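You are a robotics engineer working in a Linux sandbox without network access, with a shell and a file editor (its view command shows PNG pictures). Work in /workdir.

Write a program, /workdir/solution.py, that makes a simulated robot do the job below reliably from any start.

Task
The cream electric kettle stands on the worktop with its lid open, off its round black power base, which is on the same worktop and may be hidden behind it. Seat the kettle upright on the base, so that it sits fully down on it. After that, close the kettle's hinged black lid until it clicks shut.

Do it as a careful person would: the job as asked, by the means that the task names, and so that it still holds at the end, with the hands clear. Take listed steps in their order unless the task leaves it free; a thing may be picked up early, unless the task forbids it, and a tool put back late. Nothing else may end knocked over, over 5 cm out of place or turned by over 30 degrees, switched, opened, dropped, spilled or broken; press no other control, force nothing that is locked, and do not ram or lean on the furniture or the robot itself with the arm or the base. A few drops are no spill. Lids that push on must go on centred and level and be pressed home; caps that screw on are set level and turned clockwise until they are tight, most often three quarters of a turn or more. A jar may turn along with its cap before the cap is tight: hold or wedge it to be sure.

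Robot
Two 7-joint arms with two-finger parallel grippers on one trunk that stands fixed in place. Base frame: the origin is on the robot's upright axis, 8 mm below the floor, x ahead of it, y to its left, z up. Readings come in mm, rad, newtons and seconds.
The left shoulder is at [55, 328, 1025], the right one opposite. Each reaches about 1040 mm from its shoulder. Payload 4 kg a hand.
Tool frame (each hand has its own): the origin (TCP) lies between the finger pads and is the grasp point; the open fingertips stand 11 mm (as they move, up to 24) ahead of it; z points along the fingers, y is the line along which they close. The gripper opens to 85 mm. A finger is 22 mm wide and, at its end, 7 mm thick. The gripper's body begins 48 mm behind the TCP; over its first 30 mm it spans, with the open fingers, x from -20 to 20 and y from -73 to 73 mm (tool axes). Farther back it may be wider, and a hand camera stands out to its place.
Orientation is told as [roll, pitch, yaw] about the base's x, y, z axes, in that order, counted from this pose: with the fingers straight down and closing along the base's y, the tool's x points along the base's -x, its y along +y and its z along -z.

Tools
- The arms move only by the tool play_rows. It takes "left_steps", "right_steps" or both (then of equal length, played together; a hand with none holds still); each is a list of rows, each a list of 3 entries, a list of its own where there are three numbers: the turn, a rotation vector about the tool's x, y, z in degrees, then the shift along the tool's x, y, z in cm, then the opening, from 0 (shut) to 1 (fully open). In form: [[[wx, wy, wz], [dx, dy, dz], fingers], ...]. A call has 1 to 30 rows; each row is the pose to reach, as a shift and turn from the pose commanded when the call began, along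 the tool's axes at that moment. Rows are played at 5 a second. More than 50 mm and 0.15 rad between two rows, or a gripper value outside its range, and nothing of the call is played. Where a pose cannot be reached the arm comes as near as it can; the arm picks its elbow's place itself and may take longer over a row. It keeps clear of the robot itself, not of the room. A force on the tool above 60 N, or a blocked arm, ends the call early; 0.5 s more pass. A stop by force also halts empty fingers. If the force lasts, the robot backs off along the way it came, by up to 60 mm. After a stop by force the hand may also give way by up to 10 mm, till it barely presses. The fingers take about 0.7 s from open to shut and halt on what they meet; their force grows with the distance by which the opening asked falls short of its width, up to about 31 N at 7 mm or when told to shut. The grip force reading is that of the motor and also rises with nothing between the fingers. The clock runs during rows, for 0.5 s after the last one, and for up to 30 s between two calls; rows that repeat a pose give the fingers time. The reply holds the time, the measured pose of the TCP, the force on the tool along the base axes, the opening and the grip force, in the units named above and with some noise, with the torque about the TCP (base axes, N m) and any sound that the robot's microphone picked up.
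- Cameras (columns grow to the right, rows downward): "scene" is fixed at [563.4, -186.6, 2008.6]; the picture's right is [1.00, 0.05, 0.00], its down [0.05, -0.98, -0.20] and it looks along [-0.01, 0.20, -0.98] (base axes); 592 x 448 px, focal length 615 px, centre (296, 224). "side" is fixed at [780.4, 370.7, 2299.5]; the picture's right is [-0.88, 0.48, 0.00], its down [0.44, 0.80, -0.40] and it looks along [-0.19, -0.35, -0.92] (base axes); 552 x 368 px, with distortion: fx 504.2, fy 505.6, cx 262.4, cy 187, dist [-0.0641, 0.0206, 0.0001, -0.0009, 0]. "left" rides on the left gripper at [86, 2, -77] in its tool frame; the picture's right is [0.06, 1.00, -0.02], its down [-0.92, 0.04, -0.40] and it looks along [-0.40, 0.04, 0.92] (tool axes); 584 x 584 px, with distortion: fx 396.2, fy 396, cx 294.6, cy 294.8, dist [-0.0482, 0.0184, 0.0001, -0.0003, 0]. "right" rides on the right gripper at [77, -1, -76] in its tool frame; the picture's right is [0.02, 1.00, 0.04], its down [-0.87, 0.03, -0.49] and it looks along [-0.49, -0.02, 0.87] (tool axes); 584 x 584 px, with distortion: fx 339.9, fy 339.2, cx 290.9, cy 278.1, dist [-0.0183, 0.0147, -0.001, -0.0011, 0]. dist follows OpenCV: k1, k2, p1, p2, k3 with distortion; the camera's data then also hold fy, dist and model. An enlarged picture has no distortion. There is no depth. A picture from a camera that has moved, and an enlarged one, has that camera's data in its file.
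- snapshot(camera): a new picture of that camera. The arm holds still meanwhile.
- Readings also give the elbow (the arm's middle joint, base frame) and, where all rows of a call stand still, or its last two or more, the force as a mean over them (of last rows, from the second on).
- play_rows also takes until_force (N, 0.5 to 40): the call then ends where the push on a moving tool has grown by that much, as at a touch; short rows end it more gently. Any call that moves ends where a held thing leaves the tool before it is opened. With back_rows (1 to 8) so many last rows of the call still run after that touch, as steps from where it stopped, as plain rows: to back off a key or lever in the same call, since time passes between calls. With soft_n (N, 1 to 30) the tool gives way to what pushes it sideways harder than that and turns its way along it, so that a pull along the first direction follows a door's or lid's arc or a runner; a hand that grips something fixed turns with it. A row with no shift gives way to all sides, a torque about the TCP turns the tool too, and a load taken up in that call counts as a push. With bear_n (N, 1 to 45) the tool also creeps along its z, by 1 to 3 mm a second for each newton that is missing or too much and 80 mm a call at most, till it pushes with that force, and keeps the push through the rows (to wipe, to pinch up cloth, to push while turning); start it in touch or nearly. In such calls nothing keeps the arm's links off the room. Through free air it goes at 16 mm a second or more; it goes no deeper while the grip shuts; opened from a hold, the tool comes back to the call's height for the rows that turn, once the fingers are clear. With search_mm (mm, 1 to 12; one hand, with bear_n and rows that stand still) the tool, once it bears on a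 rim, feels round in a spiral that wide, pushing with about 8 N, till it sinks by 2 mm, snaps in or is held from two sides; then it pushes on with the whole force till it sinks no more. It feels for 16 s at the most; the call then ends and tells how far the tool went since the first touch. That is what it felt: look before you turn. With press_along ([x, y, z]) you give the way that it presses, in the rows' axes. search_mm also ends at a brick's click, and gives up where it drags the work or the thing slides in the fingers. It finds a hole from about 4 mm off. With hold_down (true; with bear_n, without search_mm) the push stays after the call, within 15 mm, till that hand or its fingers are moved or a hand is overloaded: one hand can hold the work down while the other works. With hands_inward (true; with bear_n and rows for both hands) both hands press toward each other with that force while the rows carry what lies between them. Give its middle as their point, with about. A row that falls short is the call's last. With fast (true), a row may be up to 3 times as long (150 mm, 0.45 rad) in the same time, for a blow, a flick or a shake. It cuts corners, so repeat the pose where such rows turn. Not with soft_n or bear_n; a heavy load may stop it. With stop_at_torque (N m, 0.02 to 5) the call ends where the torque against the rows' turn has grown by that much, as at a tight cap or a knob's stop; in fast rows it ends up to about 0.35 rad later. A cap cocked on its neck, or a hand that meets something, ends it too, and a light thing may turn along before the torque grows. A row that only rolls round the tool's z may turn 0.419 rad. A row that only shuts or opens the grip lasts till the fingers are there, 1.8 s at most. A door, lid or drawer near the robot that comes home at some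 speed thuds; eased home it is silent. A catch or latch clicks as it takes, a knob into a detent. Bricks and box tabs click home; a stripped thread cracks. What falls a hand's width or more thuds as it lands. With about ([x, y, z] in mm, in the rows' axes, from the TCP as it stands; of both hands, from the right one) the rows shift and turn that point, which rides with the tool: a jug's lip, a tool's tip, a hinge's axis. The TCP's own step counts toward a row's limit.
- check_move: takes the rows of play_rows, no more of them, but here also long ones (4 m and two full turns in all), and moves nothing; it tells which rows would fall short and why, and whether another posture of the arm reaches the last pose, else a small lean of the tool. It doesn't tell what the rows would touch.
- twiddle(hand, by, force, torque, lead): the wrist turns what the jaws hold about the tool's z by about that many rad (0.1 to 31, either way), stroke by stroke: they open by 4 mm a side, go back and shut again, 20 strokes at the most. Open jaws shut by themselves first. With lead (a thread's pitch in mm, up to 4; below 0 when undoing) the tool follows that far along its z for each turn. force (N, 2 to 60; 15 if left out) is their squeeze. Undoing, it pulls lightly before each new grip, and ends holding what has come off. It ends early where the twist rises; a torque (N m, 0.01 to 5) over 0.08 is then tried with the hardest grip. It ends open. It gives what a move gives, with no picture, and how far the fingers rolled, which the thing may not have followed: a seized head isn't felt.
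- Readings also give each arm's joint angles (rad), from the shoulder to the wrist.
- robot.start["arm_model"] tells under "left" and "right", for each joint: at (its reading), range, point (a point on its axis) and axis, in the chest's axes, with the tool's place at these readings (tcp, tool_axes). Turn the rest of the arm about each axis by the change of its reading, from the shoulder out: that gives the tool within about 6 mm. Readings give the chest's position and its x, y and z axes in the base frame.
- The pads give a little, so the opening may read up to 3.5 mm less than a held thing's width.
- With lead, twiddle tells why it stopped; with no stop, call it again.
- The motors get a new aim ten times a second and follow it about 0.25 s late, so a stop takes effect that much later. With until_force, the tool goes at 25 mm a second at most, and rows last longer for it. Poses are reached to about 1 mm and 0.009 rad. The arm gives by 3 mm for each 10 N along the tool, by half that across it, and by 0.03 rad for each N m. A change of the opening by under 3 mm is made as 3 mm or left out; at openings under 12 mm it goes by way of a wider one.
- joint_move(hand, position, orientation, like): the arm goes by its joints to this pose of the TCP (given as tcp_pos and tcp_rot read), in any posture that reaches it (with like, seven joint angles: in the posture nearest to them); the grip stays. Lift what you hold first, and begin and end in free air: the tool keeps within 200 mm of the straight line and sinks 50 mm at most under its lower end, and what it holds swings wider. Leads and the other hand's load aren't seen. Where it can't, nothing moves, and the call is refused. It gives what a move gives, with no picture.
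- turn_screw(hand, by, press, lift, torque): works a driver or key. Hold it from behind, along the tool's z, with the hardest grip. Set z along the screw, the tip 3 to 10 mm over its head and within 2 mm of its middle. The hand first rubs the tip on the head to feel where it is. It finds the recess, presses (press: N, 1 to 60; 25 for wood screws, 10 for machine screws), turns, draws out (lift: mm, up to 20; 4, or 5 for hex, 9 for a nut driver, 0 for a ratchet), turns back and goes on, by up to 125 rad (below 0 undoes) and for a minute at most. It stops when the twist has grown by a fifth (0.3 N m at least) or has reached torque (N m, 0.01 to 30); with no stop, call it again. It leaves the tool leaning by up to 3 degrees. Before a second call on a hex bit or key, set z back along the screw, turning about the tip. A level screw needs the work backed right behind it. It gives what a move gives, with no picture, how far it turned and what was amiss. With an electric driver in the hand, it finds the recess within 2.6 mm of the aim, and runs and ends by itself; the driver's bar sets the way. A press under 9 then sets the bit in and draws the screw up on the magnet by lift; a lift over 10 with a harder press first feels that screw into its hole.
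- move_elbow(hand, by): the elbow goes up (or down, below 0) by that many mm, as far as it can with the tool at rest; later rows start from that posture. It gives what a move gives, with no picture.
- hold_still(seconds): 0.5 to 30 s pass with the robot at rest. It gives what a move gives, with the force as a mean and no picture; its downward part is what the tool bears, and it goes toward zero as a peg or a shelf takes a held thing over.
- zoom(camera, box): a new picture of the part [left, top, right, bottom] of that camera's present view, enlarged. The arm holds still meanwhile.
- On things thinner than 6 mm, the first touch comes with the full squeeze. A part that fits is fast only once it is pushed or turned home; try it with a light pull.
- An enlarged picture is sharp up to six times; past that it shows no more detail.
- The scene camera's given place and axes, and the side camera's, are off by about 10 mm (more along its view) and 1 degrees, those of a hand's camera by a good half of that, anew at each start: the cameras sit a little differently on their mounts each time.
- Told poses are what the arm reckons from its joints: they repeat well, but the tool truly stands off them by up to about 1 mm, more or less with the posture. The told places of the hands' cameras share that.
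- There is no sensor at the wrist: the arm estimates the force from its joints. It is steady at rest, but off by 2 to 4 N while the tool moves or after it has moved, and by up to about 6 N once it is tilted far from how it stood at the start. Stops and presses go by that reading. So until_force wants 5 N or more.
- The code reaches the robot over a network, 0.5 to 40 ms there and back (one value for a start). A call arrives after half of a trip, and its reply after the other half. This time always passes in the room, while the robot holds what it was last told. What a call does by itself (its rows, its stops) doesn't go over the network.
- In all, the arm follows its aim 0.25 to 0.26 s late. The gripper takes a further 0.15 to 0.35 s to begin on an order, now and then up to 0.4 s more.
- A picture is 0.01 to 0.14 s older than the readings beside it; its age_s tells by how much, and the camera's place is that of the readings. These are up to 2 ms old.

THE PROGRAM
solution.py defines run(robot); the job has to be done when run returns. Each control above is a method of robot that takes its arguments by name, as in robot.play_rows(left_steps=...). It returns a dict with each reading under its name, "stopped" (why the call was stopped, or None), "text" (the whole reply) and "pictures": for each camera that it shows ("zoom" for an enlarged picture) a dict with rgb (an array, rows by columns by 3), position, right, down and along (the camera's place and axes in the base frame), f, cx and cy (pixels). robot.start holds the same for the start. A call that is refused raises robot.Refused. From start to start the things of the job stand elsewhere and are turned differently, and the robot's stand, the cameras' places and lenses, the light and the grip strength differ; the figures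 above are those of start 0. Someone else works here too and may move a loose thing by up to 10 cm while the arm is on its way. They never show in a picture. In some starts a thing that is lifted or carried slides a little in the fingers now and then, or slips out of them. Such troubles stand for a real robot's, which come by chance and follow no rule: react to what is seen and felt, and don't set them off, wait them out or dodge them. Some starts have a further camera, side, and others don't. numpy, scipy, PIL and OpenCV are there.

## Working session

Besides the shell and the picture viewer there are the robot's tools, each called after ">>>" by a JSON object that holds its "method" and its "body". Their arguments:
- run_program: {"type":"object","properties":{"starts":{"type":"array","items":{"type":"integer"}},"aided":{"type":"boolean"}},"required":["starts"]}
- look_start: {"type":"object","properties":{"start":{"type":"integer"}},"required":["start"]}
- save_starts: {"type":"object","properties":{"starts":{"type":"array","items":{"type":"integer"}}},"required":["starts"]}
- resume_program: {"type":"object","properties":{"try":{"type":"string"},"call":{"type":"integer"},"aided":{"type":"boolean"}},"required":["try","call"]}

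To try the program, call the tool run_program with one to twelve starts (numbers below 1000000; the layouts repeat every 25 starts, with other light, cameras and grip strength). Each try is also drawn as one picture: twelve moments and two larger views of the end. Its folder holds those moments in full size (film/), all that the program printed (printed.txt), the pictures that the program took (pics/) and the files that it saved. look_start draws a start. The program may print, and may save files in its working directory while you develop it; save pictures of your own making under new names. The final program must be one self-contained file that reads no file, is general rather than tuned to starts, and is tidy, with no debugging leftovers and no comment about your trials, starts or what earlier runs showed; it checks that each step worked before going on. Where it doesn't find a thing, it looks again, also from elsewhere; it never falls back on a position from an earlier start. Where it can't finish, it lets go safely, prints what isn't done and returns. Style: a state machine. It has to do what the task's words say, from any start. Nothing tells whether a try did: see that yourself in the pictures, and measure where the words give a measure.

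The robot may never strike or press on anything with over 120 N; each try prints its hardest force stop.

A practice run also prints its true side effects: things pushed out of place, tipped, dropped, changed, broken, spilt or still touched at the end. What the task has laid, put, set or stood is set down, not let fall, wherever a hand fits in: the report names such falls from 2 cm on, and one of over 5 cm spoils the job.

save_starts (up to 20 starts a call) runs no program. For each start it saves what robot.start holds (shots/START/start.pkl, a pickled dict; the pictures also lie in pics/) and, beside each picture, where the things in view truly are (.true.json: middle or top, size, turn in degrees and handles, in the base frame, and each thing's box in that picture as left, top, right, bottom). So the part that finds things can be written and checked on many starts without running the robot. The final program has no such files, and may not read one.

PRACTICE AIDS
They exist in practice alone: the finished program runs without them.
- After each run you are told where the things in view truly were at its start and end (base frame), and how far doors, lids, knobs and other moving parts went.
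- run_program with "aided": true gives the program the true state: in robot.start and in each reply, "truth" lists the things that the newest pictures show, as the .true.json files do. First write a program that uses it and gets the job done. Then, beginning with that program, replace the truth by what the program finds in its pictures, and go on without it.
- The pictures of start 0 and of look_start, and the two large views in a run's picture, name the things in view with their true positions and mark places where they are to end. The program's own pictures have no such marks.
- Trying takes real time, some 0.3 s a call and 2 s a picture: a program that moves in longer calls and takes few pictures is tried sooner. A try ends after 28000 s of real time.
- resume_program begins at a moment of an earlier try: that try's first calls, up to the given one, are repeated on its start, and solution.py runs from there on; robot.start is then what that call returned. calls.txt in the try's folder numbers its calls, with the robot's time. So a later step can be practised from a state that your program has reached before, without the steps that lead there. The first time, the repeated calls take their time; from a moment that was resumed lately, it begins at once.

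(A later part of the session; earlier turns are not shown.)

View /workdir/pics/m.png

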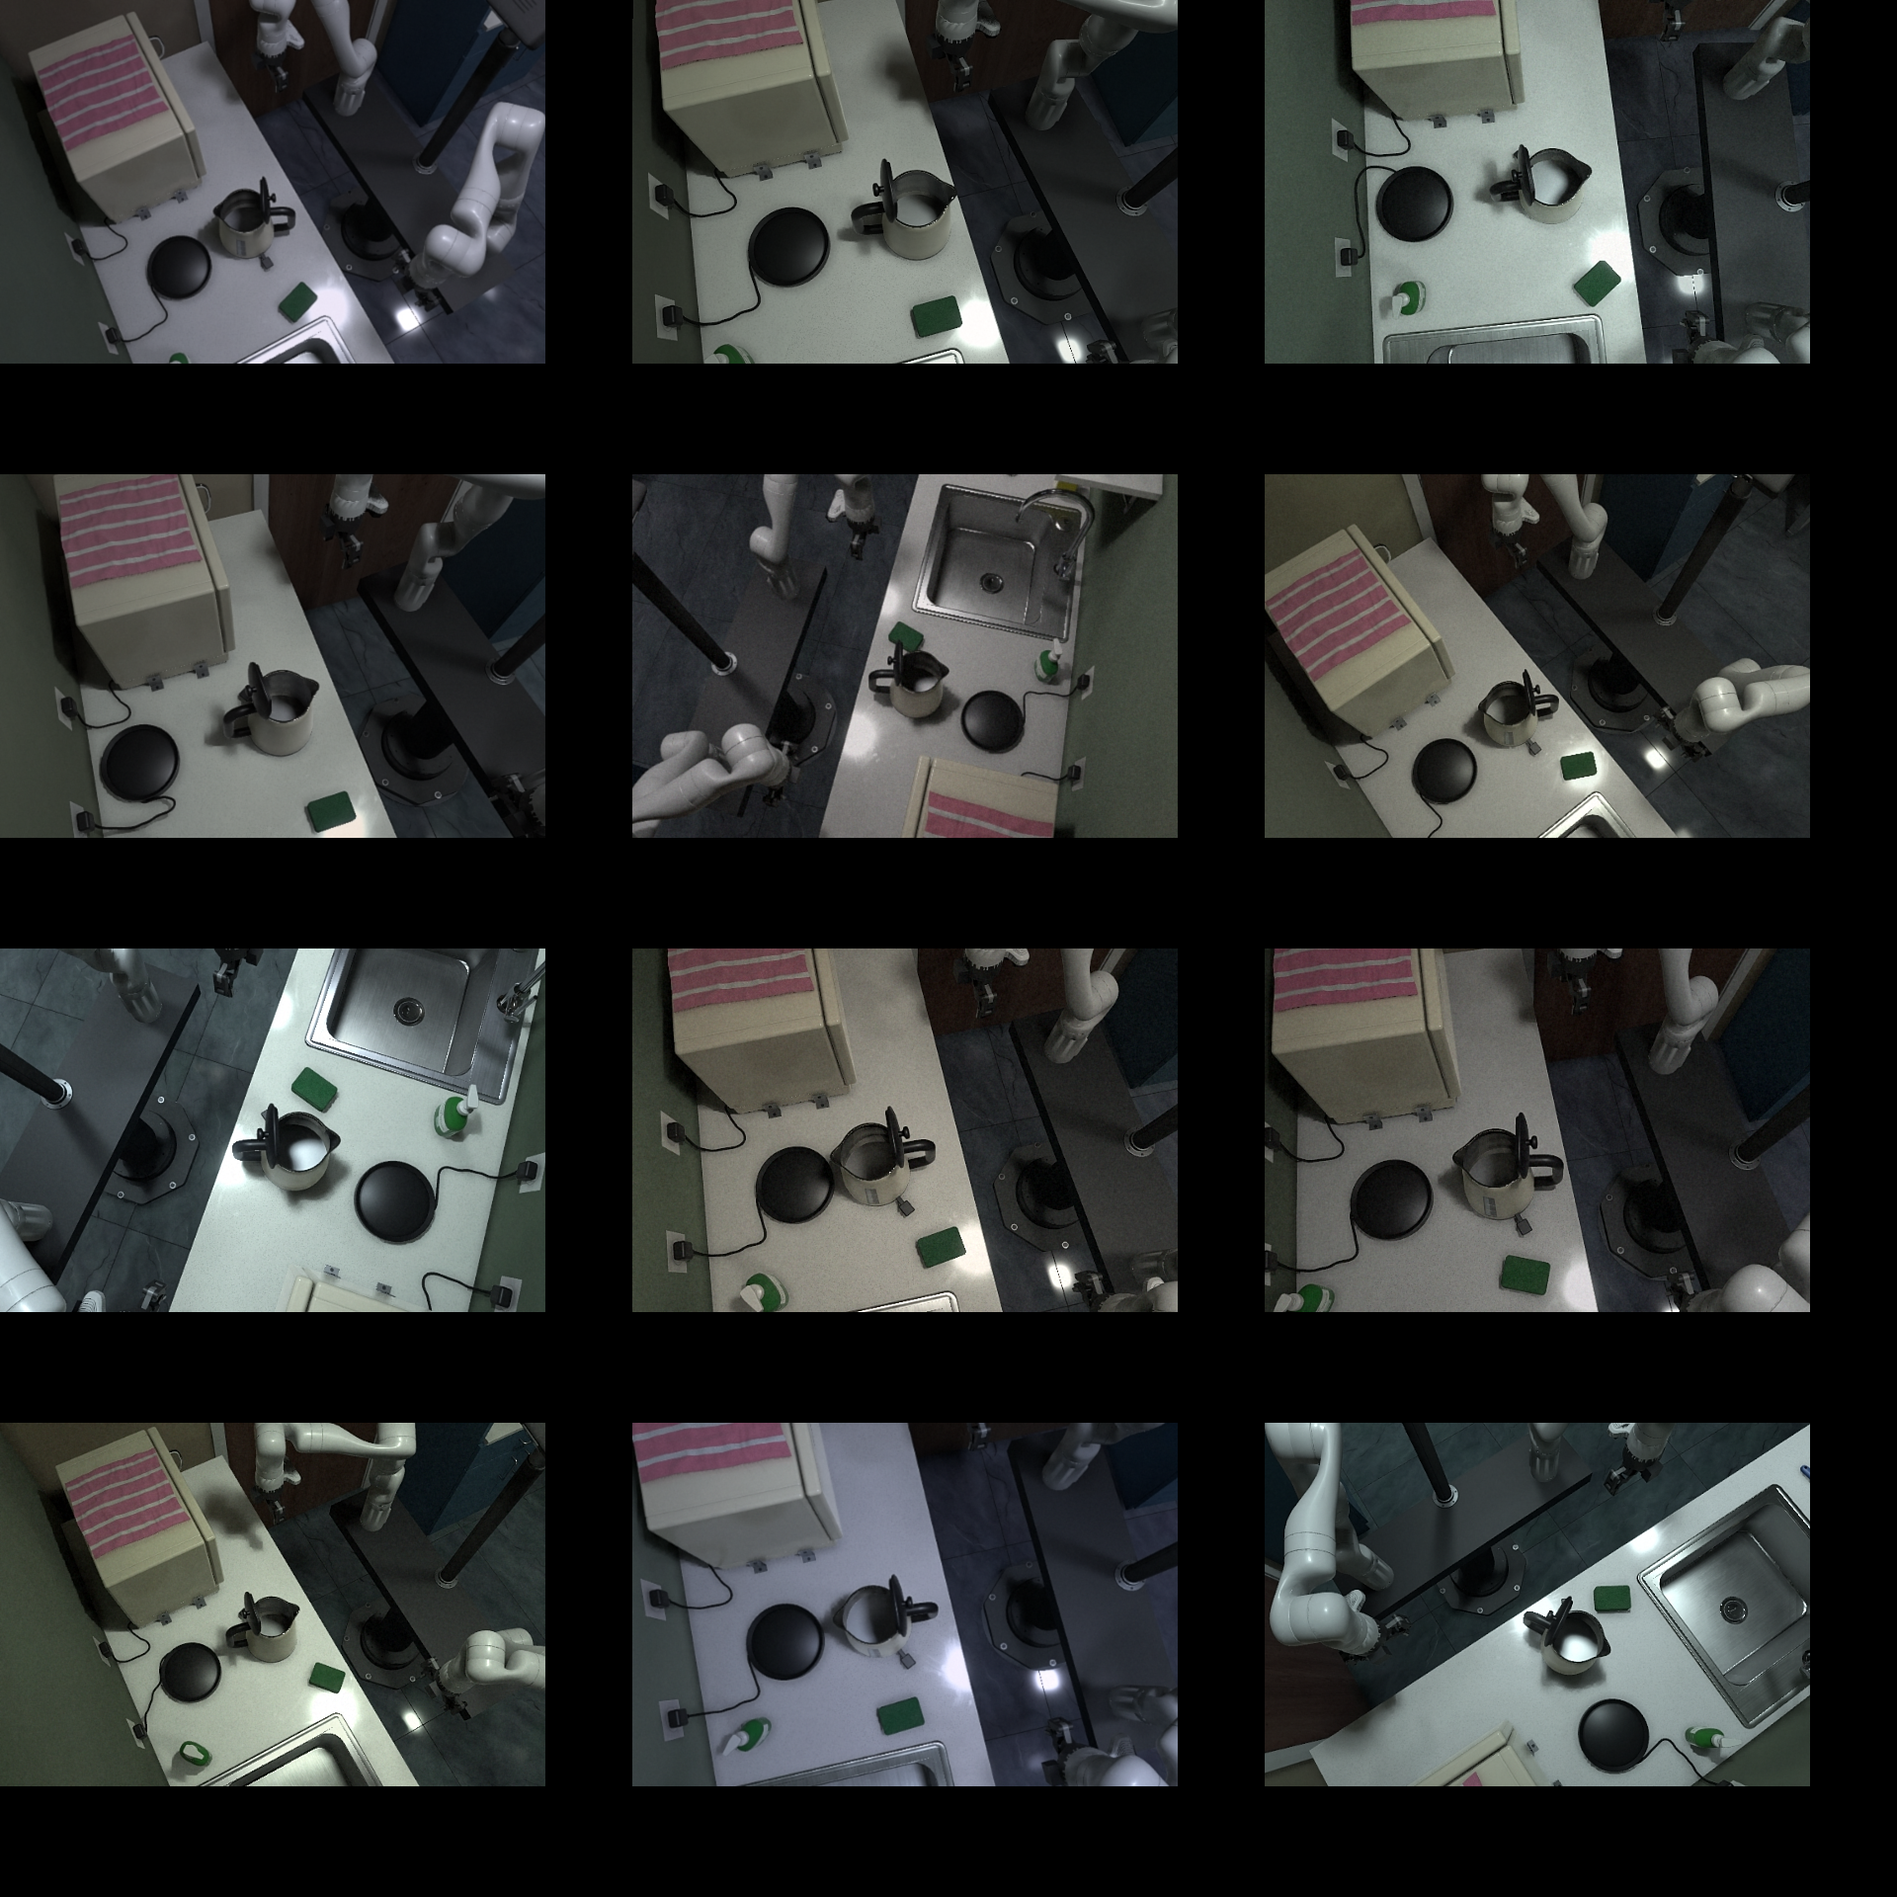

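```bash
cd /workdir && cat > tab.py <<'E'
import json,pickle,sys,os
for i in sorted(int(x) for x in os.listdir('shots')):
    T={}
    for c in ['scene','side','left','right']:
        try:
            for t in json.load(open(f'shots/{i}/pics/000_{c}.true.json'))['things']: T.setdefault(t['name'],t)
        except Exception as e: pass
    d=pickle.load(open(f'shots/{i}/start.pkl','rb'));p=d['pictures']
    k=T['kettle'];b=T['kettle base'];l=T['kettle lid']
    print(i,k['centre'],k['size'],k['yaw'],k['foot_top_z'],k['handles'],'| base',b['top'],b['yaw'],'| lid',l['now'],l['pivot'],'| tw',T.get('towel warmer door',{}).get('pivot'),'sp',T.get('sponge',{}).get('centre'), d['left_tcp_pos'],d['right_tcp_pos'], [n for n in T if n not in ('kettle','kettle base','kettle lid','towel warmer door','sponge','kettle switch')])
    print('    ', p['scene']['position'], p['scene']['f'], p['side']['position'] if 'side' in p else None, p['left']['f'], p['left']['rgb'].shape, p['right']['f'], p['left']['position'], p['left']['along'], p['right']['along'])
E
python3 tab.py
```

```text
0 [597.0, -11.0, 1016.0] [219.0, 156.0, 196.0] 153.0 [918.0, 1114.0] [[514.0, 31.0, 1031.0]] | base [841.0, -25.0, 935.0] -2.0 | lid 82.0 [570.0, 3.0, 1117.0] | tw [648.0, -219.0, 1088.0] sp [597.0, 221.0, 934.0] [373.9, 335.3, 1128.9] [373.9, -335.7, 1129.1] []
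     [ 563.4 -186.6 2008.6] 615.4 [ 780.4  370.7 2299.5] 396.2 (584, 584, 3) 339.9 [ 288.6  338.5 1206.7] [ 0.3992  0.0426 -0.9158] [ 0.4922 -0.0254 -0.8701]
1 [575.0, -102.0, 1016.0] [219.0, 156.0, 196.0] -10.0 [918.0, 1114.0] [[667.0, -119.0, 1031.0]] | base [828.0, -154.0, 935.0] -7.0 | lid 82.0 [605.0, -107.0, 1117.0] | tw [620.0, -331.0, 1088.0] sp [577.0, 108.0, 934.0] [373.7, 335.0, 1129.3] [373.6, -335.0, 1129.5] []
     [ 181.5 -367.7 1859.4] 615.4 [ 669.   208.1 2000.2] 368.9 (584, 584, 3) 400.4 [ 288.9  330.6 1209.2] [ 0.4517  0.0324 -0.8916] [ 0.4758  0.0647 -0.8772]
2 [649.0, 4.0, 1012.0] [219.0, 156.0, 196.0] 9.0 [914.0, 1110.0] [[742.0, 18.0, 1027.0]] | base [943.0, 23.0, 930.0] -59.0 | lid 82.0 [679.0, 8.0, 1113.0] | tw [673.0, -204.0, 1084.0] sp [517.0, 217.0, 930.0] [373.5, 335.7, 1129.4] [373.8, -335.2, 1129.5] []
     [ 303.1 -357.2 1912.5] 615.4 [ 640.5  178.7 2062.2] 367.5 (584, 584, 3) 365.7 [ 289.5  331.9 1207.4] [ 0.474  -0.0123 -0.8804] [ 0.4122 -0.0566 -0.9093]
3 [672.0, -66.0, 998.0] [219.0, 156.0, 196.0] -5.0 [900.0, 1096.0] [[765.0, -74.0, 1014.0]] | base [978.0, -108.0, 917.0] 71.0 | lid 82.0 [702.0, -68.0, 1099.0] | tw [667.0, -268.0, 1070.0] sp [622.0, 172.0, 917.0] [373.6, 335.3, 1129.3] [373.8, -335.3, 1129.5] ['towel warmer switch']
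     [ 343.3 -129.4 2013.9] 581.3 [ 828.6  268.9 2011.9] 361.5 (584, 584, 3) 344.2 [ 294.   332.1 1206. ] [ 0.3723  0.0442 -0.9271] [ 0.406   0.0249 -0.9135]
4 [581.0, 1.0, 1001.0] [219.0, 156.0, 196.0] -165.0 [903.0, 1099.0] [[491.0, -24.0, 1016.0]] | base [846.0, -22.0, 919.0] 1.0 | lid 82.0 [552.0, -7.0, 1102.0] | tw [662.0, -225.0, 1073.0] sp [541.0, 171.0, 919.0] [373.8, 335.2, 1129.2] [373.9, -335.5, 1129.2] []
     [ 819.3  420.8 1849.8] 615.4 [ 662.3 -417.  2274.7] 403.9 (584, 584, 3) 347.0 [ 289.8  340.9 1206.4] [ 0.4558  0.0294 -0.8897] [ 0.4632 -0.0586 -0.8843]
5 [606.0, 24.0, 1003.0] [219.0, 156.0, 196.0] 152.0 [906.0, 1101.0] [[524.0, 68.0, 1019.0]] | base [870.0, 13.0, 922.0] 0.0 | lid 82.0 [580.0, 38.0, 1104.0] | tw [682.0, -186.0, 1076.0] sp [564.0, 234.0, 922.0] [373.6, 335.5, 1129.4] [373.9, -335.6, 1129.2] []
     [ 958.9 -401.  1827. ] 506.6 [ 804.2  297.2 2314.6] 389.7 (584, 584, 3) 391.7 [ 296.4  333.7 1207.9] [ 0.3709  0.0389 -0.9278] [ 0.4379 -0.0501 -0.8976]
6 [593.0, 49.0, 1010.0] [219.0, 156.0, 196.0] -155.0 [912.0, 1108.0] [[509.0, 10.0, 1025.0]] | base [869.0, 56.0, 929.0] 4.0 | lid 82.0 [566.0, 37.0, 1111.0] | tw [698.0, -157.0, 1082.0] sp [605.0, 230.0, 928.0] [374.1, 336.1, 1129.7] [499.2, -335.0, 1128.9] ['dish cloth', 'top right counter drawer']
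     [ 715.5  506.1 1840.4] 615.4 [ 634.7 -116.4 2003.2] 411.8 (584, 584, 3) 368.3 [ 291.8  336.9 1206.9] [ 0.4736  0.011  -0.8807] [ 0.4802 -0.008  -0.8772]
7 [644.0, -56.0, 1016.0] [219.0, 156.0, 196.0] 175.0 [918.0, 1114.0] [[551.0, -47.0, 1031.0]] | base [865.0, -79.0, 935.0] -3.0 | lid 82.0 [614.0, -53.0, 1117.0] | tw [667.0, -268.0, 1088.0] sp [576.0, 145.0, 935.0] [373.8, 335.0, 1129.6] [373.4, -335.3, 1129.2] ['towel warmer switch']
     [ 937.3 -405.2 1891. ] 509.3 [ 666.3  214.5 2022.5] 339.4 (584, 584, 3) 400.8 [ 295.5  335.8 1207.1] [ 0.4235  0.0646 -0.9036] [ 0.4804  0.0329 -0.8764]
8 [579.0, -15.0, 1005.0] [219.0, 156.0, 196.0] 166.0 [907.0, 1103.0] [[488.0, 7.0, 1020.0]] | base [850.0, -46.0, 924.0] -4.0 | lid 82.0 [550.0, -8.0, 1106.0] | tw [649.0, -233.0, 1077.0] sp [599.0, 182.0, 923.0] [373.8, 335.0, 1128.9] [373.5, -335.4, 1129.3] ['towel warmer switch']
     [ 830.8 -524.9 1796.5] 561.8 [ 625.6  288.  1962.4] 384.1 (584, 584, 3) 340.9 [ 292.5  336.6 1204.6] [ 0.4815 -0.0647 -0.874 ] [ 0.4116 -0.0206 -0.9111]
9 [678.0, -47.0, 1018.0] [219.0, 156.0, 196.0] -10.0 [920.0, 1116.0] [[771.0, -62.0, 1033.0]] | base [911.0, -56.0, 936.0] -79.0 | lid 82.0 [708.0, -52.0, 1119.0] | tw [697.0, -254.0, 1090.0] sp [561.0, 149.0, 936.0] [374.0, 335.1, 1129.3] [498.9, -335.0, 1129.6] ['towel warmer switch', 'dish cloth', 'top right counter drawer']
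     [ 351.5   43.6 2011.7] 615.4 [ 866.6  358.2 2340.5] 412.2 (584, 584, 3) 371.1 [ 290.3  331.7 1205.5] [ 0.3677  0.0048 -0.93  ] [ 0.469  -0.0217 -0.883 ]
10 [618.0, -2.0, 1004.0] [219.0, 156.0, 196.0] 176.0 [906.0, 1102.0] [[525.0, 6.0, 1019.0]] | base [871.0, -14.0, 923.0] -1.0 | lid 82.0 [588.0, 1.0, 1105.0] | tw [682.0, -212.0, 1076.0] sp [645.0, 214.0, 922.0] [373.8, 335.4, 1129.1] [374.0, -335.4, 1129.6] []
     [ 929.6 -438.7 1826.3] 527.0 [ 606.5  127.5 2014.6] 386.0 (584, 584, 3) 325.7 [ 298.8  337.2 1204.9] [ 0.4394  0.0192 -0.8981] [ 0.4838 -0.0216 -0.8749]
11 [574.0, 3.0, 1011.0] [219.0, 156.0, 196.0] -151.0 [913.0, 1108.0] [[492.0, -42.0, 1026.0]] | base [853.0, -27.0, 929.0] -2.0 | lid 82.0 [548.0, -12.0, 1111.0] | tw [660.0, -222.0, 1083.0] sp [566.0, 188.0, 929.0] [373.2, 334.9, 1129.2] [373.0, -335.2, 1128.7] []
     [ 641.9  480.3 1861.4] 562.7 [ 639.2 -137.1 2007.8] 406.7 (584, 584, 3) 404.7 [ 300.1  335.3 1203.3] [ 0.4557  0.0184 -0.89  ] [ 0.4848 -0.0485 -0.8733]
12 [625.0, 57.0, 1000.0] [219.0, 156.0, 196.0] 165.0 [903.0, 1098.0] [[535.0, 81.0, 1016.0]] | base [914.0, 51.0, 919.0] 56.0 | lid 82.0 [596.0, 65.0, 1101.0] | tw [685.0, -163.0, 1073.0] sp [548.0, 289.0, 919.0] [374.0, 335.7, 1129.7] [374.0, -335.1, 1129.2] []
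     [ 857.3 -471.9 1860.7] 557.4 [ 613.2  205.8 2015.2] 430.2 (584, 584, 3) 386.9 [ 295.2  330.3 1209.6] [ 0.3578 -0.0652 -0.9315] [ 0.4061 -0.053  -0.9123]
13 [651.0, 84.0, 1017.0] [219.0, 156.0, 196.0] 1.0 [919.0, 1115.0] [[745.0, 85.0, 1033.0]] | base [891.0, 67.0, 936.0] -172.0 | lid 82.0 [681.0, 84.0, 1118.0] | tw [670.0, -153.0, 1090.0] sp [523.0, 265.0, 936.0] [372.9, 335.2, 1129.3] [373.5, -335.7, 1129.5] ['towel warmer switch']
     [ 243.6  470.6 1822.8] 615.4 [ 486.1 -200.8 2023.9] 352.4 (584, 584, 3) 366.3 [ 295.7  330.8 1205.7] [ 0.4497  0.0653 -0.8907] [ 0.4146 -0.0426 -0.909 ]
```

```bash
mkdir -p /workdir/dev && cd /workdir && cat > dev/lib0.py <<'E'
import pickle, json
import numpy as np, cv2
from scipy.spatial.transform import Rotation as Rot
R0=np.diag([-1.,1.,-1.])
def unit(v):
    v=np.asarray(v,float); return v/np.linalg.norm(v)
def rpy2R(r): return Rot.from_euler('xyz',r).as_matrix()@R0
def R2rpy(R): return Rot.from_matrix(R@R0).as_euler('xyz')
def toolR(az,tilt,roll=0):
    # fingers point toward azimuth az, tilted 'tilt' from straight down; roll about tool z
    return (Rot.from_euler('z',az,degrees=True)*Rot.from_euler('y',-tilt,degrees=True)).as_matrix()@R0@Rot.from_euler('z',roll,degrees=True).as_matrix()
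class Arm:
    def __init__(s,robot,h):
        s.r=robot;s.h=h;s.last=robot.start;s.grip=min(1,robot.start[h+'_grip_width']/85);s.sync()
    def sync(s):
        s.p=s.pos();s.R=s.rot()
    def pos(s): return np.array(s.last[s.h+'_tcp_pos'],float)
    def rot(s): return rpy2R(s.last[s.h+'_tcp_rot'])
    def force(s): return np.array(s.last[s.h+'_wrist_force'],float)
    def rows(s,p,R,step=40,ang=0.13,grip=None,n=None):
        d=s.R.T@(np.asarray(p,float)-s.p); w=Rot.from_matrix(s.R.T@R).as_rotvec()
        if n is None: n=max(1,int(np.ceil(max(np.linalg.norm(d)/step,np.linalg.norm(w)/ang))))
        g=s.grip if grip is None else grip
        return [[list(np.degrees(w*k/n)),list(d*k/n/10),g] for k in range(1,n+1)]
    def show(s,tag=''):
        L=s.last;h=s.h
        print(tag,'t',L['t'],'p',L[h+'_tcp_pos'],'cmd',np.round(s.p,1),'rerr',np.round(np.degrees(Rot.from_matrix(s.rot()@s.R.T).as_rotvec()),1),'F',L[h+'_wrist_force'],'T',L[h+'_wrist_torque'],'w',L[h+'_grip_width'],L[h+'_grip_force'],'stop',L['stopped'],'q',L[h+'_joint angles'],'el',L[h+'_elbow'],{k:v for k,v in L.items() if 'sound' in k})
    def go(s,p=None,R=None,step=40,ang=0.13,grip=None,hold=0,tag='',**kw):
        p=s.p if p is None else np.asarray(p,float); R=s.R if R is None else R
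        if grip is not None: s.grip=grip
        while True:
            rows=s.rows(p,R,step,ang); done=len(rows)+hold<=30
            rows=(rows+[rows[-1]]*hold)[:30]
            s.last=s.r.play_rows(**{s.h+'_steps':rows},**kw)
            s.p=s.p+s.R@np.array(rows[-1][1])*10; s.R=s.R@Rot.from_rotvec(rows[-1][0],degrees=True).as_matrix()
            if s.last['stopped']:
                s.show(tag); s.sync(); return s.last
            if done: s.show(tag); return s.last
    def jm(s,p,R,like=None,tag='jm'):
        kw={} if like is None else {'like':list(like)}
        s.last=s.r.joint_move(hand=s.h,position=list(map(float,p)),orientation=list(map(float,R2rpy(R))),**kw)
        s.p=np.array(p,float);s.R=R;s.show(tag)
        if s.last['stopped']: s.sync()
def truth(rep):
    t=rep.get('truth'); 
    if isinstance(t,dict): t=t.get('things',t)
    return {x['name']:x for x in t}
N=[0]
def snap(robot,cam,name=None):
    r=robot.snapshot(camera=cam); N[0]+=1
    pickle.dump(r,open(f'{name or "s%02d"%N[0]}_{cam}.pkl','wb')); return r
E
cat > dev/e1.py <<'E'
def run(robot):
    print(robot.start.keys()); print(robot.start['truth'])
    T=truth(robot.start)
    k=np.array(T['kettle']['centre']);b=np.array(T['kettle base']['top'])
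    for cam in ('scene','side'):
        P=robot.start['pictures'][cam]
        for c,m in ((k+[0,0,50],90),(b,70)):
            d=c-P['position'];u=P['cx']+P['f']*(d@P['right'])/(d@P['along']);v=P['cy']+P['f']*(d@P['down'])/(d@P['along'])
            try:
                r=robot.zoom(camera=cam,box=[int(u-m),int(v-m),int(u+m),int(v+m)])
                print({a:(x.shape if a=='rgb' else x) for a,x in r['pictures']['zoom'].items()})
            except robot.Refused as e: print(e)
    L=Arm(robot,'left')
    r=L.go([374,335,1330]); print(r['text']); print(r.keys(), r['pictures'].keys())
    L.go([480,200,1330],toolR(-30,0)); snap(robot,'left')
    L.go([560,0,1330],toolR(-30,15)); snap(robot,'left')
    L.go([720,60,1280],toolR(-30,35)); snap(robot,'left')
    L.go([800,60,1200],toolR(-30,45)); snap(robot,'left')
    L.go([600,250,1280],toolR(-30,15))
    L.go([600,150,1250],toolR(-90,15)); snap(robot,'left')
    L.go([600,180,1180],toolR(-90,40)); snap(robot,'left')
    L.go([600,180,1100],toolR(-90,60)); snap(robot,'left')
    L.go([520,180,1130],toolR(-60,50)); snap(robot,'left')
    L.go([420,120,1180],toolR(-30,40)); snap(robot,'left')
E
cat dev/lib0.py dev/e1.py > solution.py
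```

```text
(no output)
```

>>> {"method": "run_program", "body": {"starts": [10], "aided": true}}

```text
start 10: the program ran to its end; ended at 21 s after 24 calls; force stops 0; side effects: none; picture: runs/002_start10/film.png
truly, at the start (base frame, mm): kettle middle [618.0, -2.0, 1004.0], turned 176.0 degrees; kettle base top [871.0, -14.0, 923.0], turned -1.0 degrees; kettle lid middle [596.0, 0.0, 1162.0], turned to 82.0 degrees (shut 0.0, open 82.0); towel warmer door middle [694.0, -421.0, 1105.0], turned to 0.0 degrees (shut 0.0, open 110.0); sponge middle [645.0, 214.0, 922.0]; kettle switch middle [602.0, 96.0, 928.0], turned to 0.0 degrees (shut 0.0, open 14.0)
truly, at the end (base frame, mm): kettle middle [618.0, -2.0, 1004.0], turned 176.0 degrees; kettle base top [871.0, -14.0, 923.0], turned -1.0 degrees; kettle lid middle [596.0, 0.0, 1162.0], turned to 82.0 degrees (shut 0.0, open 82.0); kettle switch middle [602.0, 96.0, 928.0], turned to 0.0 degrees (shut 0.0, open 14.0); sponge middle [645.0, 214.0, 922.0]; towel warmer door middle [694.0, -421.0, 1105.0], turned to 0.0 degrees (shut 0.0, open 110.0)
truly, parts that move: kettle lid turns from 0 (shut) to 82 (open) degrees: 82 at the start, 82 to 82 on the way, 82 at the end; towel warmer door turns from 0 (shut) to 110 (open) degrees: 0 at the start, 0 to 0 on the way, 0 at the end; kettle switch turns from 0 (shut) to 14 (open) degrees: 0 at the start, 0 to 0 on the way, 0 at the end; soap dispenser pump slides from 0 (shut) to 12 (open) mm: -0 at the start, -0 to -0 on the way, -0 at the end; tap lever turns from 0 (shut) to 40 (open) degrees: 0 at the start, 0 to 0 on the way, 0 at the end; towel warmer switch turns from -7 (shut) to 7 (open) degrees: -7 at the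 start, -7 to -7 on the way, -7 at the end
 'right_wrist_force', 'right_wrist_torque', 'right_grip_width', 'right_grip_force', 'right_joint angles', 'right_elbow', "left joints allow a turn about the tool's z of", 'chest position', 'chest axes', 'truth', 'pictures']) dict_keys([])
 t 4.8 p [415.9, 281.0, 1274.9] cmd [ 480.  200. 1330.] rerr [ 0.1 -0.6 18.1] F [0.6, -0.2, -1.0] T [0.05, 0.03, -0.06] w 85.2 0.0 stop None q [-3.0, -0.187, -3.039, 0.901, -0.017, 2.046, -2.983] el [135.2, 300.9, 1437.7] {}
 t 7.1 p [553.3, 115.2, 1276.2] cmd [ 560.   -0. 1330.] rerr [-0.2 -0.5 17.9] F [-0.2, 0.0, -0.5] T [-0.06, -0.18, 0.06] w 85.2 0.1 stop None q [-2.442, -0.6, -1.887, 0.452, -0.833, 2.03, -3.056] el [236.9, 162.9, 1368.9] {}
 t 8.8 p [687.3, 223.0, 1227.3] cmd [ 720.   60. 1280.] rerr [-0.  -0.5 18.2] F [3.4, -0.2, -0.5] T [-0.02, 0.29, 0.03] w 85.2 0.0 stop None q [-2.435, -0.574, -1.831, 0.991, -0.897, 1.379, -2.63] el [229.0, 168.1, 1374.9] {}
 t 10.1 p [764.3, 247.3, 1147.8] cmd [ 800.   60. 1200.] rerr [-0.  -0.3 17.7] F [2.9, 0.6, -1.3] T [-0.2, -0.01, -0.16] w 85.2 0.2 stop None q [-2.512, -0.653, -1.958, 1.237, -1.129, 1.004, -2.344] el [262.1, 165.0, 1355.1] {}
 t 12.3 p [514.7, 365.7, 1226.3] cmd [ 600.  250. 1280.] rerr [-0.4 -0.8 18.2] F [2.0, -1.6, -0.6] T [0.22, -0.03, 0.04] w 85.2 0.1 stop None q [-2.513, -0.389, -1.74, 1.098, -0.616, 1.747, -2.389] el [185.8, 221.9, 1411.9] {}
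 t 14.6 p [545.6, 270.5, 1196.8] cmd [ 600.  150. 1250.] rerr [ 0.1 -0.6 17.9] F [0.1, 0.7, -1.5] T [-0.2, 0.02, 0.0] w 85.2 0.0 stop None q [-2.735, -0.497, -2.11, 0.918, -0.73, 1.918, -1.571] el [243.1, 234.9, 1392.1] {}
 t 16.0 p [537.3, 299.4, 1126.2] cmd [ 600.  180. 1180.] rerr [-0.3 -0.4 17.8] F [-1.1, 1.0, -2.7] T [-0.33, -0.27, 0.2] w 85.2 0.0 stop None q [-2.962, -0.452, -2.203, 1.417, -1.004, 1.754, -1.148] el [243.0, 280.9, 1401.1] {}
 t 17.1 p [537.9, 299.2, 1046.1] cmd [ 600.  180. 1100.] rerr [ 0.1 -0.7 17.8] F [-1.7, 2.5, -4.0] T [-0.55, -0.32, 0.18] w 85.2 0.0 stop None q [-3.06, -0.731, -2.073, 1.7, -1.353, 1.977, -0.679] el [343.1, 291.9, 1334.1] {}
 t 18.9 p [460.9, 274.4, 1075.7] cmd [ 520.  180. 1130.] rerr [-0.3 -0.5 18.1] F [1.1, 1.3, -3.4] T [-0.63, -0.18, -0.1] w 85.2 0.1 stop None q [-2.152, -0.363, -1.311, 2.168, -1.264, 1.422, -1.082] el [137.0, 195.0, 1415.9] {}
 t 20.7 p [383.9, 186.9, 1125.2] cmd [ 420.  120. 1180.] rerr [-0.1 -0.6 17.9] F [3.2, 0.3, 0.0] T [-0.07, 0.32, -0.18] w 85.2 0.0 stop None q [-1.587, -1.03, -0.482, 2.105, -1.147, 1.737, -1.997] el [59.9, -31.9, 1238.9] {}
```

```bash
cd /workdir && ls -R runs | head -80; cat runs/002_start10/printed.txt | cut -c1-1500 | head -60; cat runs/002_start10/calls.txt | cut -c1-300
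```

```text
runs:
002_start10

runs/002_start10:
calls.txt
film
film.png
pics
printed.txt
s01_left.pkl
s02_left.pkl
s03_left.pkl
s04_left.pkl
s05_left.pkl
s06_left.pkl
s07_left.pkl
s08_left.pkl
s09_left.pkl
solution.py

runs/002_start10/film:
00_0s.png
01_0s.png
02_7s.png
03_7s.png
04_7s.png
05_12s.png
06_12s.png
07_19s.png
08_19s.png
09_19s.png
10_21s.png
11_21s.png

runs/002_start10/pics:
000_left.json
000_left.png
000_right.json
000_right.png
000_scene.json
000_scene.png
000_side.json
000_side.png
001_zoom.json
001_zoom.png
002_zoom.json
002_zoom.png
003_zoom.json
003_zoom.png
006_left.json
006_left.png
009_left.json
009_left.png
011_left.json
011_left.png
013_left.json
013_left.png
017_left.json
017_left.png
019_left.json
019_left.png
021_left.json
021_left.png
024_left.json
024_left.png
026_left.json
026_left.png
dict_keys(['stopped', 'text', 't', 'left_tcp_pos', 'left_tcp_rot', 'left_wrist_force', 'left_wrist_torque', 'left_grip_width', 'left_grip_force', 'left_joint angles', 'left_elbow', 'right_tcp_pos', 'right_tcp_rot', 'right_wrist_force', 'right_wrist_torque', 'right_grip_width', 'right_grip_force', 'right_joint angles', 'right_elbow', 'chest position', 'chest axes', 'truth', 'pictures', 'arm_model'])
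[{'name': 'kettle', 'centre': [618.0, -2.0, 1004.0], 'size': [219.0, 156.0, 196.0], 'yaw': 176.0, 'tilt': 0, 'foot_top_z': [906.0, 1102.0], 'handles': [[525.0, 6.0, 1019.0]]}, {'name': 'kettle base', 'top': [871.0, -14.0, 923.0], 'size': [20.0, 20.0], 'yaw': -1.0}, {'name': 'kettle lid', 'centre': [596.0, 0.0, 1162.0], 'handles': [[575.0, 2.0, 1182.0]], 'moves': 'turns', 'axis': [-0.08, -1.0, 0.0], 'pivot': [588.0, 1.0, 1105.0], 'now': 82.0, 'shut_open': [0.0, 82.0]}, {'name': 'towel warmer door', 'centre': [694.0, -421.0, 1105.0], 'handles': [[639.0, -595.0, 1106.0]], 'moves': 'turns', 'axis': [0.0, 0.0, -1.0], 'pivot': [682.0, -212.0, 1076.0], 'now': 0.0, 'shut_open': [0.0, 110.0]}, {'name': 'sponge', 'centre': [645.0, 214.0, 922.0], 'corners': [[688.0, 247.0, 909.0], [598.0, 242.0, 909.0], [602.0, 182.0, 909.0], [691.0, 187.0, 923.0]], 'top_z': 938.0}, {'name': 'kettle switch', 'centre': [602.0, 96.0, 928.0], 'handles': [[599.0, 101.0, 932.0]], 'moves': 'turns', 'axis': [-0.9, -0.43, 0.0], 'pivot': [618.0, 61.0, 928.0], 'now': 0.0, 'shut_open': [0.0, 14.0]}]
{'position': array([ 929.6, -438.7, 1826.3]), 'right': array([0.7126, 0.7016, 0.    ]), 'down': array([ 0.5382, -0.5467, -0.6415]), 'along': array([-0.45  ,  0.4571, -0.7672]), 'f': 1311.7, 'cx': 179.0, 'cy': 99.6, 'age_s': 0.109, 'rgb': (448, 592, 3)}
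476 is not a number from 0 to 448
{'position': array([ 606.5,  127.5, 2014.6]), 'right': array([-0.9761,  0.2173,  0.    ]), 'down': array([ 0.215 ,  0.966 , -0.1434]), 'along': array([-0.0312, -0.14  , -0.9897]), 'f': 977.0, 'cx': 317.6, 'cy': 172.1, 'age_s': 0.113, 'rgb': (372, 552, 3)}
{'position': array([ 606.5,  127.5, 2014.6]), 'right': array([-0.9761,  0.2173,  0.    ]), 'down': array([ 0.215 ,  0.966 , -0.1434]), 'along': array([-0.0312, -0.14  , -0.9897]), 'f': 1253.5, 'cx': 609.7, 'cy': 99.0, 'age_s': 0.119, 'rgb': (372, 552, 3)}
 t 2.8 p [373.0, 335.6, 1277.4] cmd [ 374.  335. 1330.] rerr [-0.2 -0.1 -0. ] F [0.3, -0.7, -0.9] T [0.3, -0.14, -0.06] w 85.2 0.0 stop None q [-2.581, -0.12, -2.33, 1.004, -0.103, 2.051, -2.941] el [98.0, 286.9, 1441.8] {}
t: 2.8
left_tcp_pos: [373.0, 335.6, 1277.4]
left_tcp_rot: [-0.004, -0.002, 0.0]
left_wrist_force: [0.3, -0.7, -0.9]
left_wrist_torque: [0.3, -0.14, -0.06]
left_grip_width: 85.2
left_grip_force: 0.0
left_joint angles: [-2.581, -0.12, -2.33, 1.004, -0.103, 2.051, -2.941]
left_elbow: [98.0, 286.9, 1441.8]
left hand out of reach, approached as far as the arm can: row 5 (row 5: joint 6 at its end (1 is at the shoulder); short by 20.0 mm and 0.0 rad)
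right_tcp_pos: [374.0, -335.4, 1129.6]
right_tcp_rot: [0.0, -0.002, 0.0]
right_wrist_force: [0.3, 0.2, -0.5]
right_wrist_torque: [0.02, -0.01, 0.04]
right_grip_width: 85.2
right_grip_force: 0.1
right_joint angles: [-1.909, -0.375, -1.339, 1.567, -0.367, 1.655, -2.588]
right_elbow: [103.1, -176.0, 1414.1]
left joints allow a turn about the tool's z of: [5.934, 0.0]
chest position: [-0.2, 0.1, 1024.9]
chest axes: [[1.0, 0.0, 0.0], [0.0, 1.0, 0.0], [0.0, 0.0, 1.0]]
dict_keys(['stopped', 'text', 't', 'left_tcp_pos', 'left_tcp_rot', 'left_wrist_force', 'left_wrist_torque', 'left_grip_width', 'left_grip_force', 'left_joint angles', 'left_elbow', 'left hand out of reach, approached as far as the arm can', 'right_tcp_pos', 'right_tcp_rot', 'right_wrist_force', 'right_wrist_torque', 'right_grip_width', 'right_grip_force', 'right_joint angles', 'right_elbow', "left joints allow a turn about the tool's z of", 'chest position', 'chest axes', 'truth', 'pictures']) dict_keys([])
 t 4.8 p [415.9, 281.0, 1274.9] cmd [ 480.  200. 1330.] rerr [ 0.1 -0.6 18.1] F [0.6, -0.2, -1.0] T [0.05, 0.03, -0.06] w 85.2 0.0 stop None q [-3.0, -0.187, -3.039, 0.901, -0.017, 2.046, -2.983] el [135.2, 300.9, 1437.7] {}
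 t 7.1 p [553.3, 115.2, 1276.2] cmd [ 560.   -0. 1330.] rerr [-0.2 -0.5 17.9] F [-0.2, 0.0, -0.5] T [-0.06, -0.18, 0.06] w 85.2 0.1 stop None q [-2.442, -0.6, -1.887, 0.452, -0.833, 2.03, -3.056] el [236.9, 162.9, 1368.9] {}
 t 8.8 p [687.3, 223.0, 1227.3] cmd [ 720.   60. 1280.] rerr [-0.  -0.5 18.2] F [3.4, -0.2, -0.5] T [-0.02, 0.29, 0.03] w 85.2 0.0 stop None q [-2.435, -0.574, -1.831, 0.991, -0.897, 1.379, -2.63] el [229.0, 168.1, 1374.9] {}
 t 10.1 p [764.3, 247.3, 1147.8] cmd [ 800.   60. 1200.] rerr [-0.  -0.3 17.7] F [2.9, 0.6, -1.3] T [-0.2, -0.01, -0.16] w 85.2 0.2 stop None q [-2.512, -0.653, -1.958, 1.237, -1.129, 1.004, -2.344] el [262.1, 165.0, 1355.1] {}
 t 12.3 p [514.7, 365.7, 1226.3] cmd [ 600.  250. 1280.] rerr [-0.4 -0.8 18.2] F [2.0, -1.6, -0.6] T [0.22, -0.03, 0.04] w 85.2 0.1 stop None q [-2.513, -0.389, -1.74, 1.098, -0.616, 1.747, -2.389] el [185.8, 221.9, 1411.9] {}
 t 14.6 p [545.6, 270.5, 1196.8] cmd [ 600.  150. 1250.] rerr [ 0.1 -0.6 17.9] F [0.1, 0.7, -1.5] T [-0.2, 0.02, 0.0] w 85.2 0.0 stop None q [-2.735, -0.497, -2.11, 0.918, -0.73, 1.918, -1.571] el [243.1, 234.9, 1392.1] {}
 t 16.0 p [537.3, 299.4, 1126.2] cmd [ 600.  180. 1180.] rerr [-0.3 -0.4 17.8] F [-1.1, 1.0, -2.7] T [-0.33, -0.27, 0.2] w 85.2 0.0 stop None q [-2.962, -0.452, -2.203, 1.417, -1.004, 1.754, -1.148] el [243.0, 280.9, 1401.1] {}
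 t 17.1 p [537.9, 299.2, 1046.1] cmd [ 600.  180. 1100.] rerr [ 0.1 -0.7 17.8] F [-1.7, 2.5, -4.0] T [-0.55, -0.32, 0.18] w 85.2 0.0 stop None q [-3.06, -0.731, -2.073, 1.7, -1.353, 1.977, -0.679] el [343.1, 291.9, 1334.1] {}
 t 18.9 p [460.9, 274.4, 1075.7] cmd [ 520.  180. 1130.] rerr [-0.3 -0.5 18.1] F [1.1, 1.3, -3.4] T [-0.63, -0.18, -0.1] w 85.2 0.1 stop None q [-2.152, -0.363, -1.311, 2.168, -1.264, 1.422, -1.082] el [137.0, 195.0, 1415.9] {}
 t 20.7 p [383.9, 186.9, 1125.2] cmd [ 420.  120. 1180.] rerr [-0.1 -0.6 17.9] F [3.2, 0.3, 0.0] T [-0.07, 0.32, -0.18] w 85.2 0.0 stop None q [-1.587, -1.03, -0.482, 2.105, -1.147, 1.737, -1.997] el [59.9, -31.9, 1238.9] {}
1 0.1 s zoom
2 0.1 s zoom
3 0.1 s zoom
4 2.8 s play_rows
5 4.8 s play_rows
6 4.9 s snapshot
7 7.1 s play_rows
8 7.1 s snapshot
9 8.8 s play_rows
10 8.8 s snapshot
11 10.1 s play_rows
12 10.2 s snapshot
13 12.3 s play_rows
14 14.6 s play_rows
15 14.7 s snapshot
16 16.0 s play_rows
17 16.0 s snapshot
18 17.1 s play_rows
19 17.2 s snapshot
20 18.9 s play_rows
21 18.9 s snapshot
22 20.7 s play_rows
23 20.7 s snapshot
```

View /workdir/runs/002_start10/film.png

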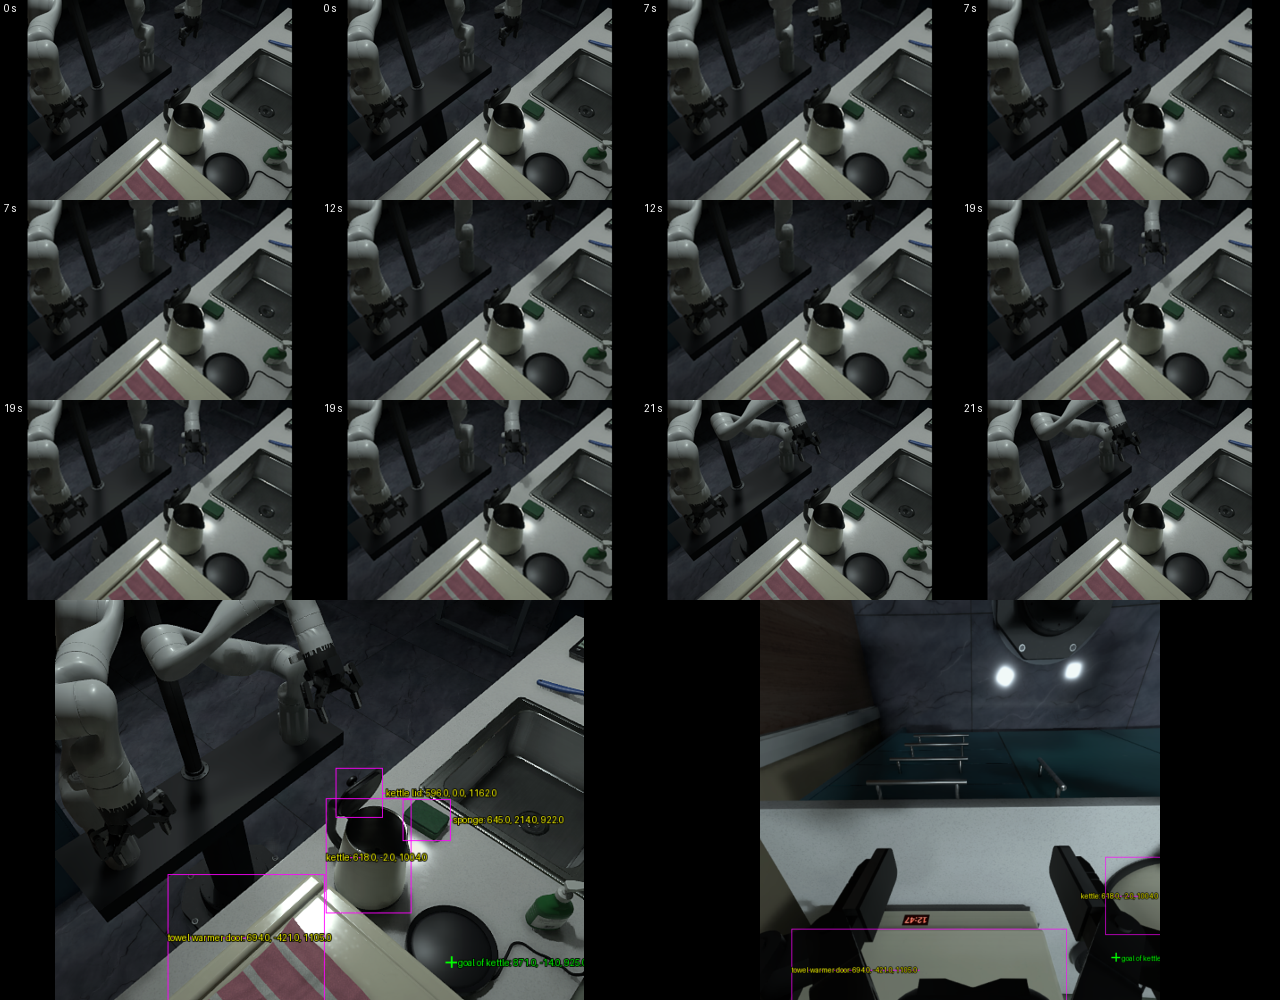

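```bash
cd /workdir && cat > mont.py <<'E'
import sys,glob
from PIL import Image, ImageDraw
import numpy as np
def mont(files,out='/workdir/pics/m.png',cols=3,gamma=0.6,scale=1):
    ims=[Image.open(f).convert('RGB') for f in files]
    if scale!=1: ims=[m.resize((int(m.width*scale),int(m.height*scale)),Image.LANCZOS) for m in ims]
    w=max(i.width for i in ims);h=max(i.height for i in ims)
    W=Image.new('RGB',(w*cols,h*((len(ims)+cols-1)//cols)))
    for i,m in enumerate(ims):
        m=Image.fromarray((255*(np.array(m)/255.)**gamma).astype('uint8'))
        ImageDraw.Draw(m).text((2,2),files[i][-40:],fill=(255,255,0))
        W.paste(m,(w*(i%cols),h*(i//cols)))
    W.save(out)
if __name__=='__main__':
    mont(sys.argv[3:],cols=int(sys.argv[1]),scale=float(sys.argv[2]))
E
python3 mont.py 3 1 runs/002_start10/pics/00[123]_zoom.png runs/002_start10/pics/0{09,13,19,21,24,26}_left.png
```

```text
(no output)
```

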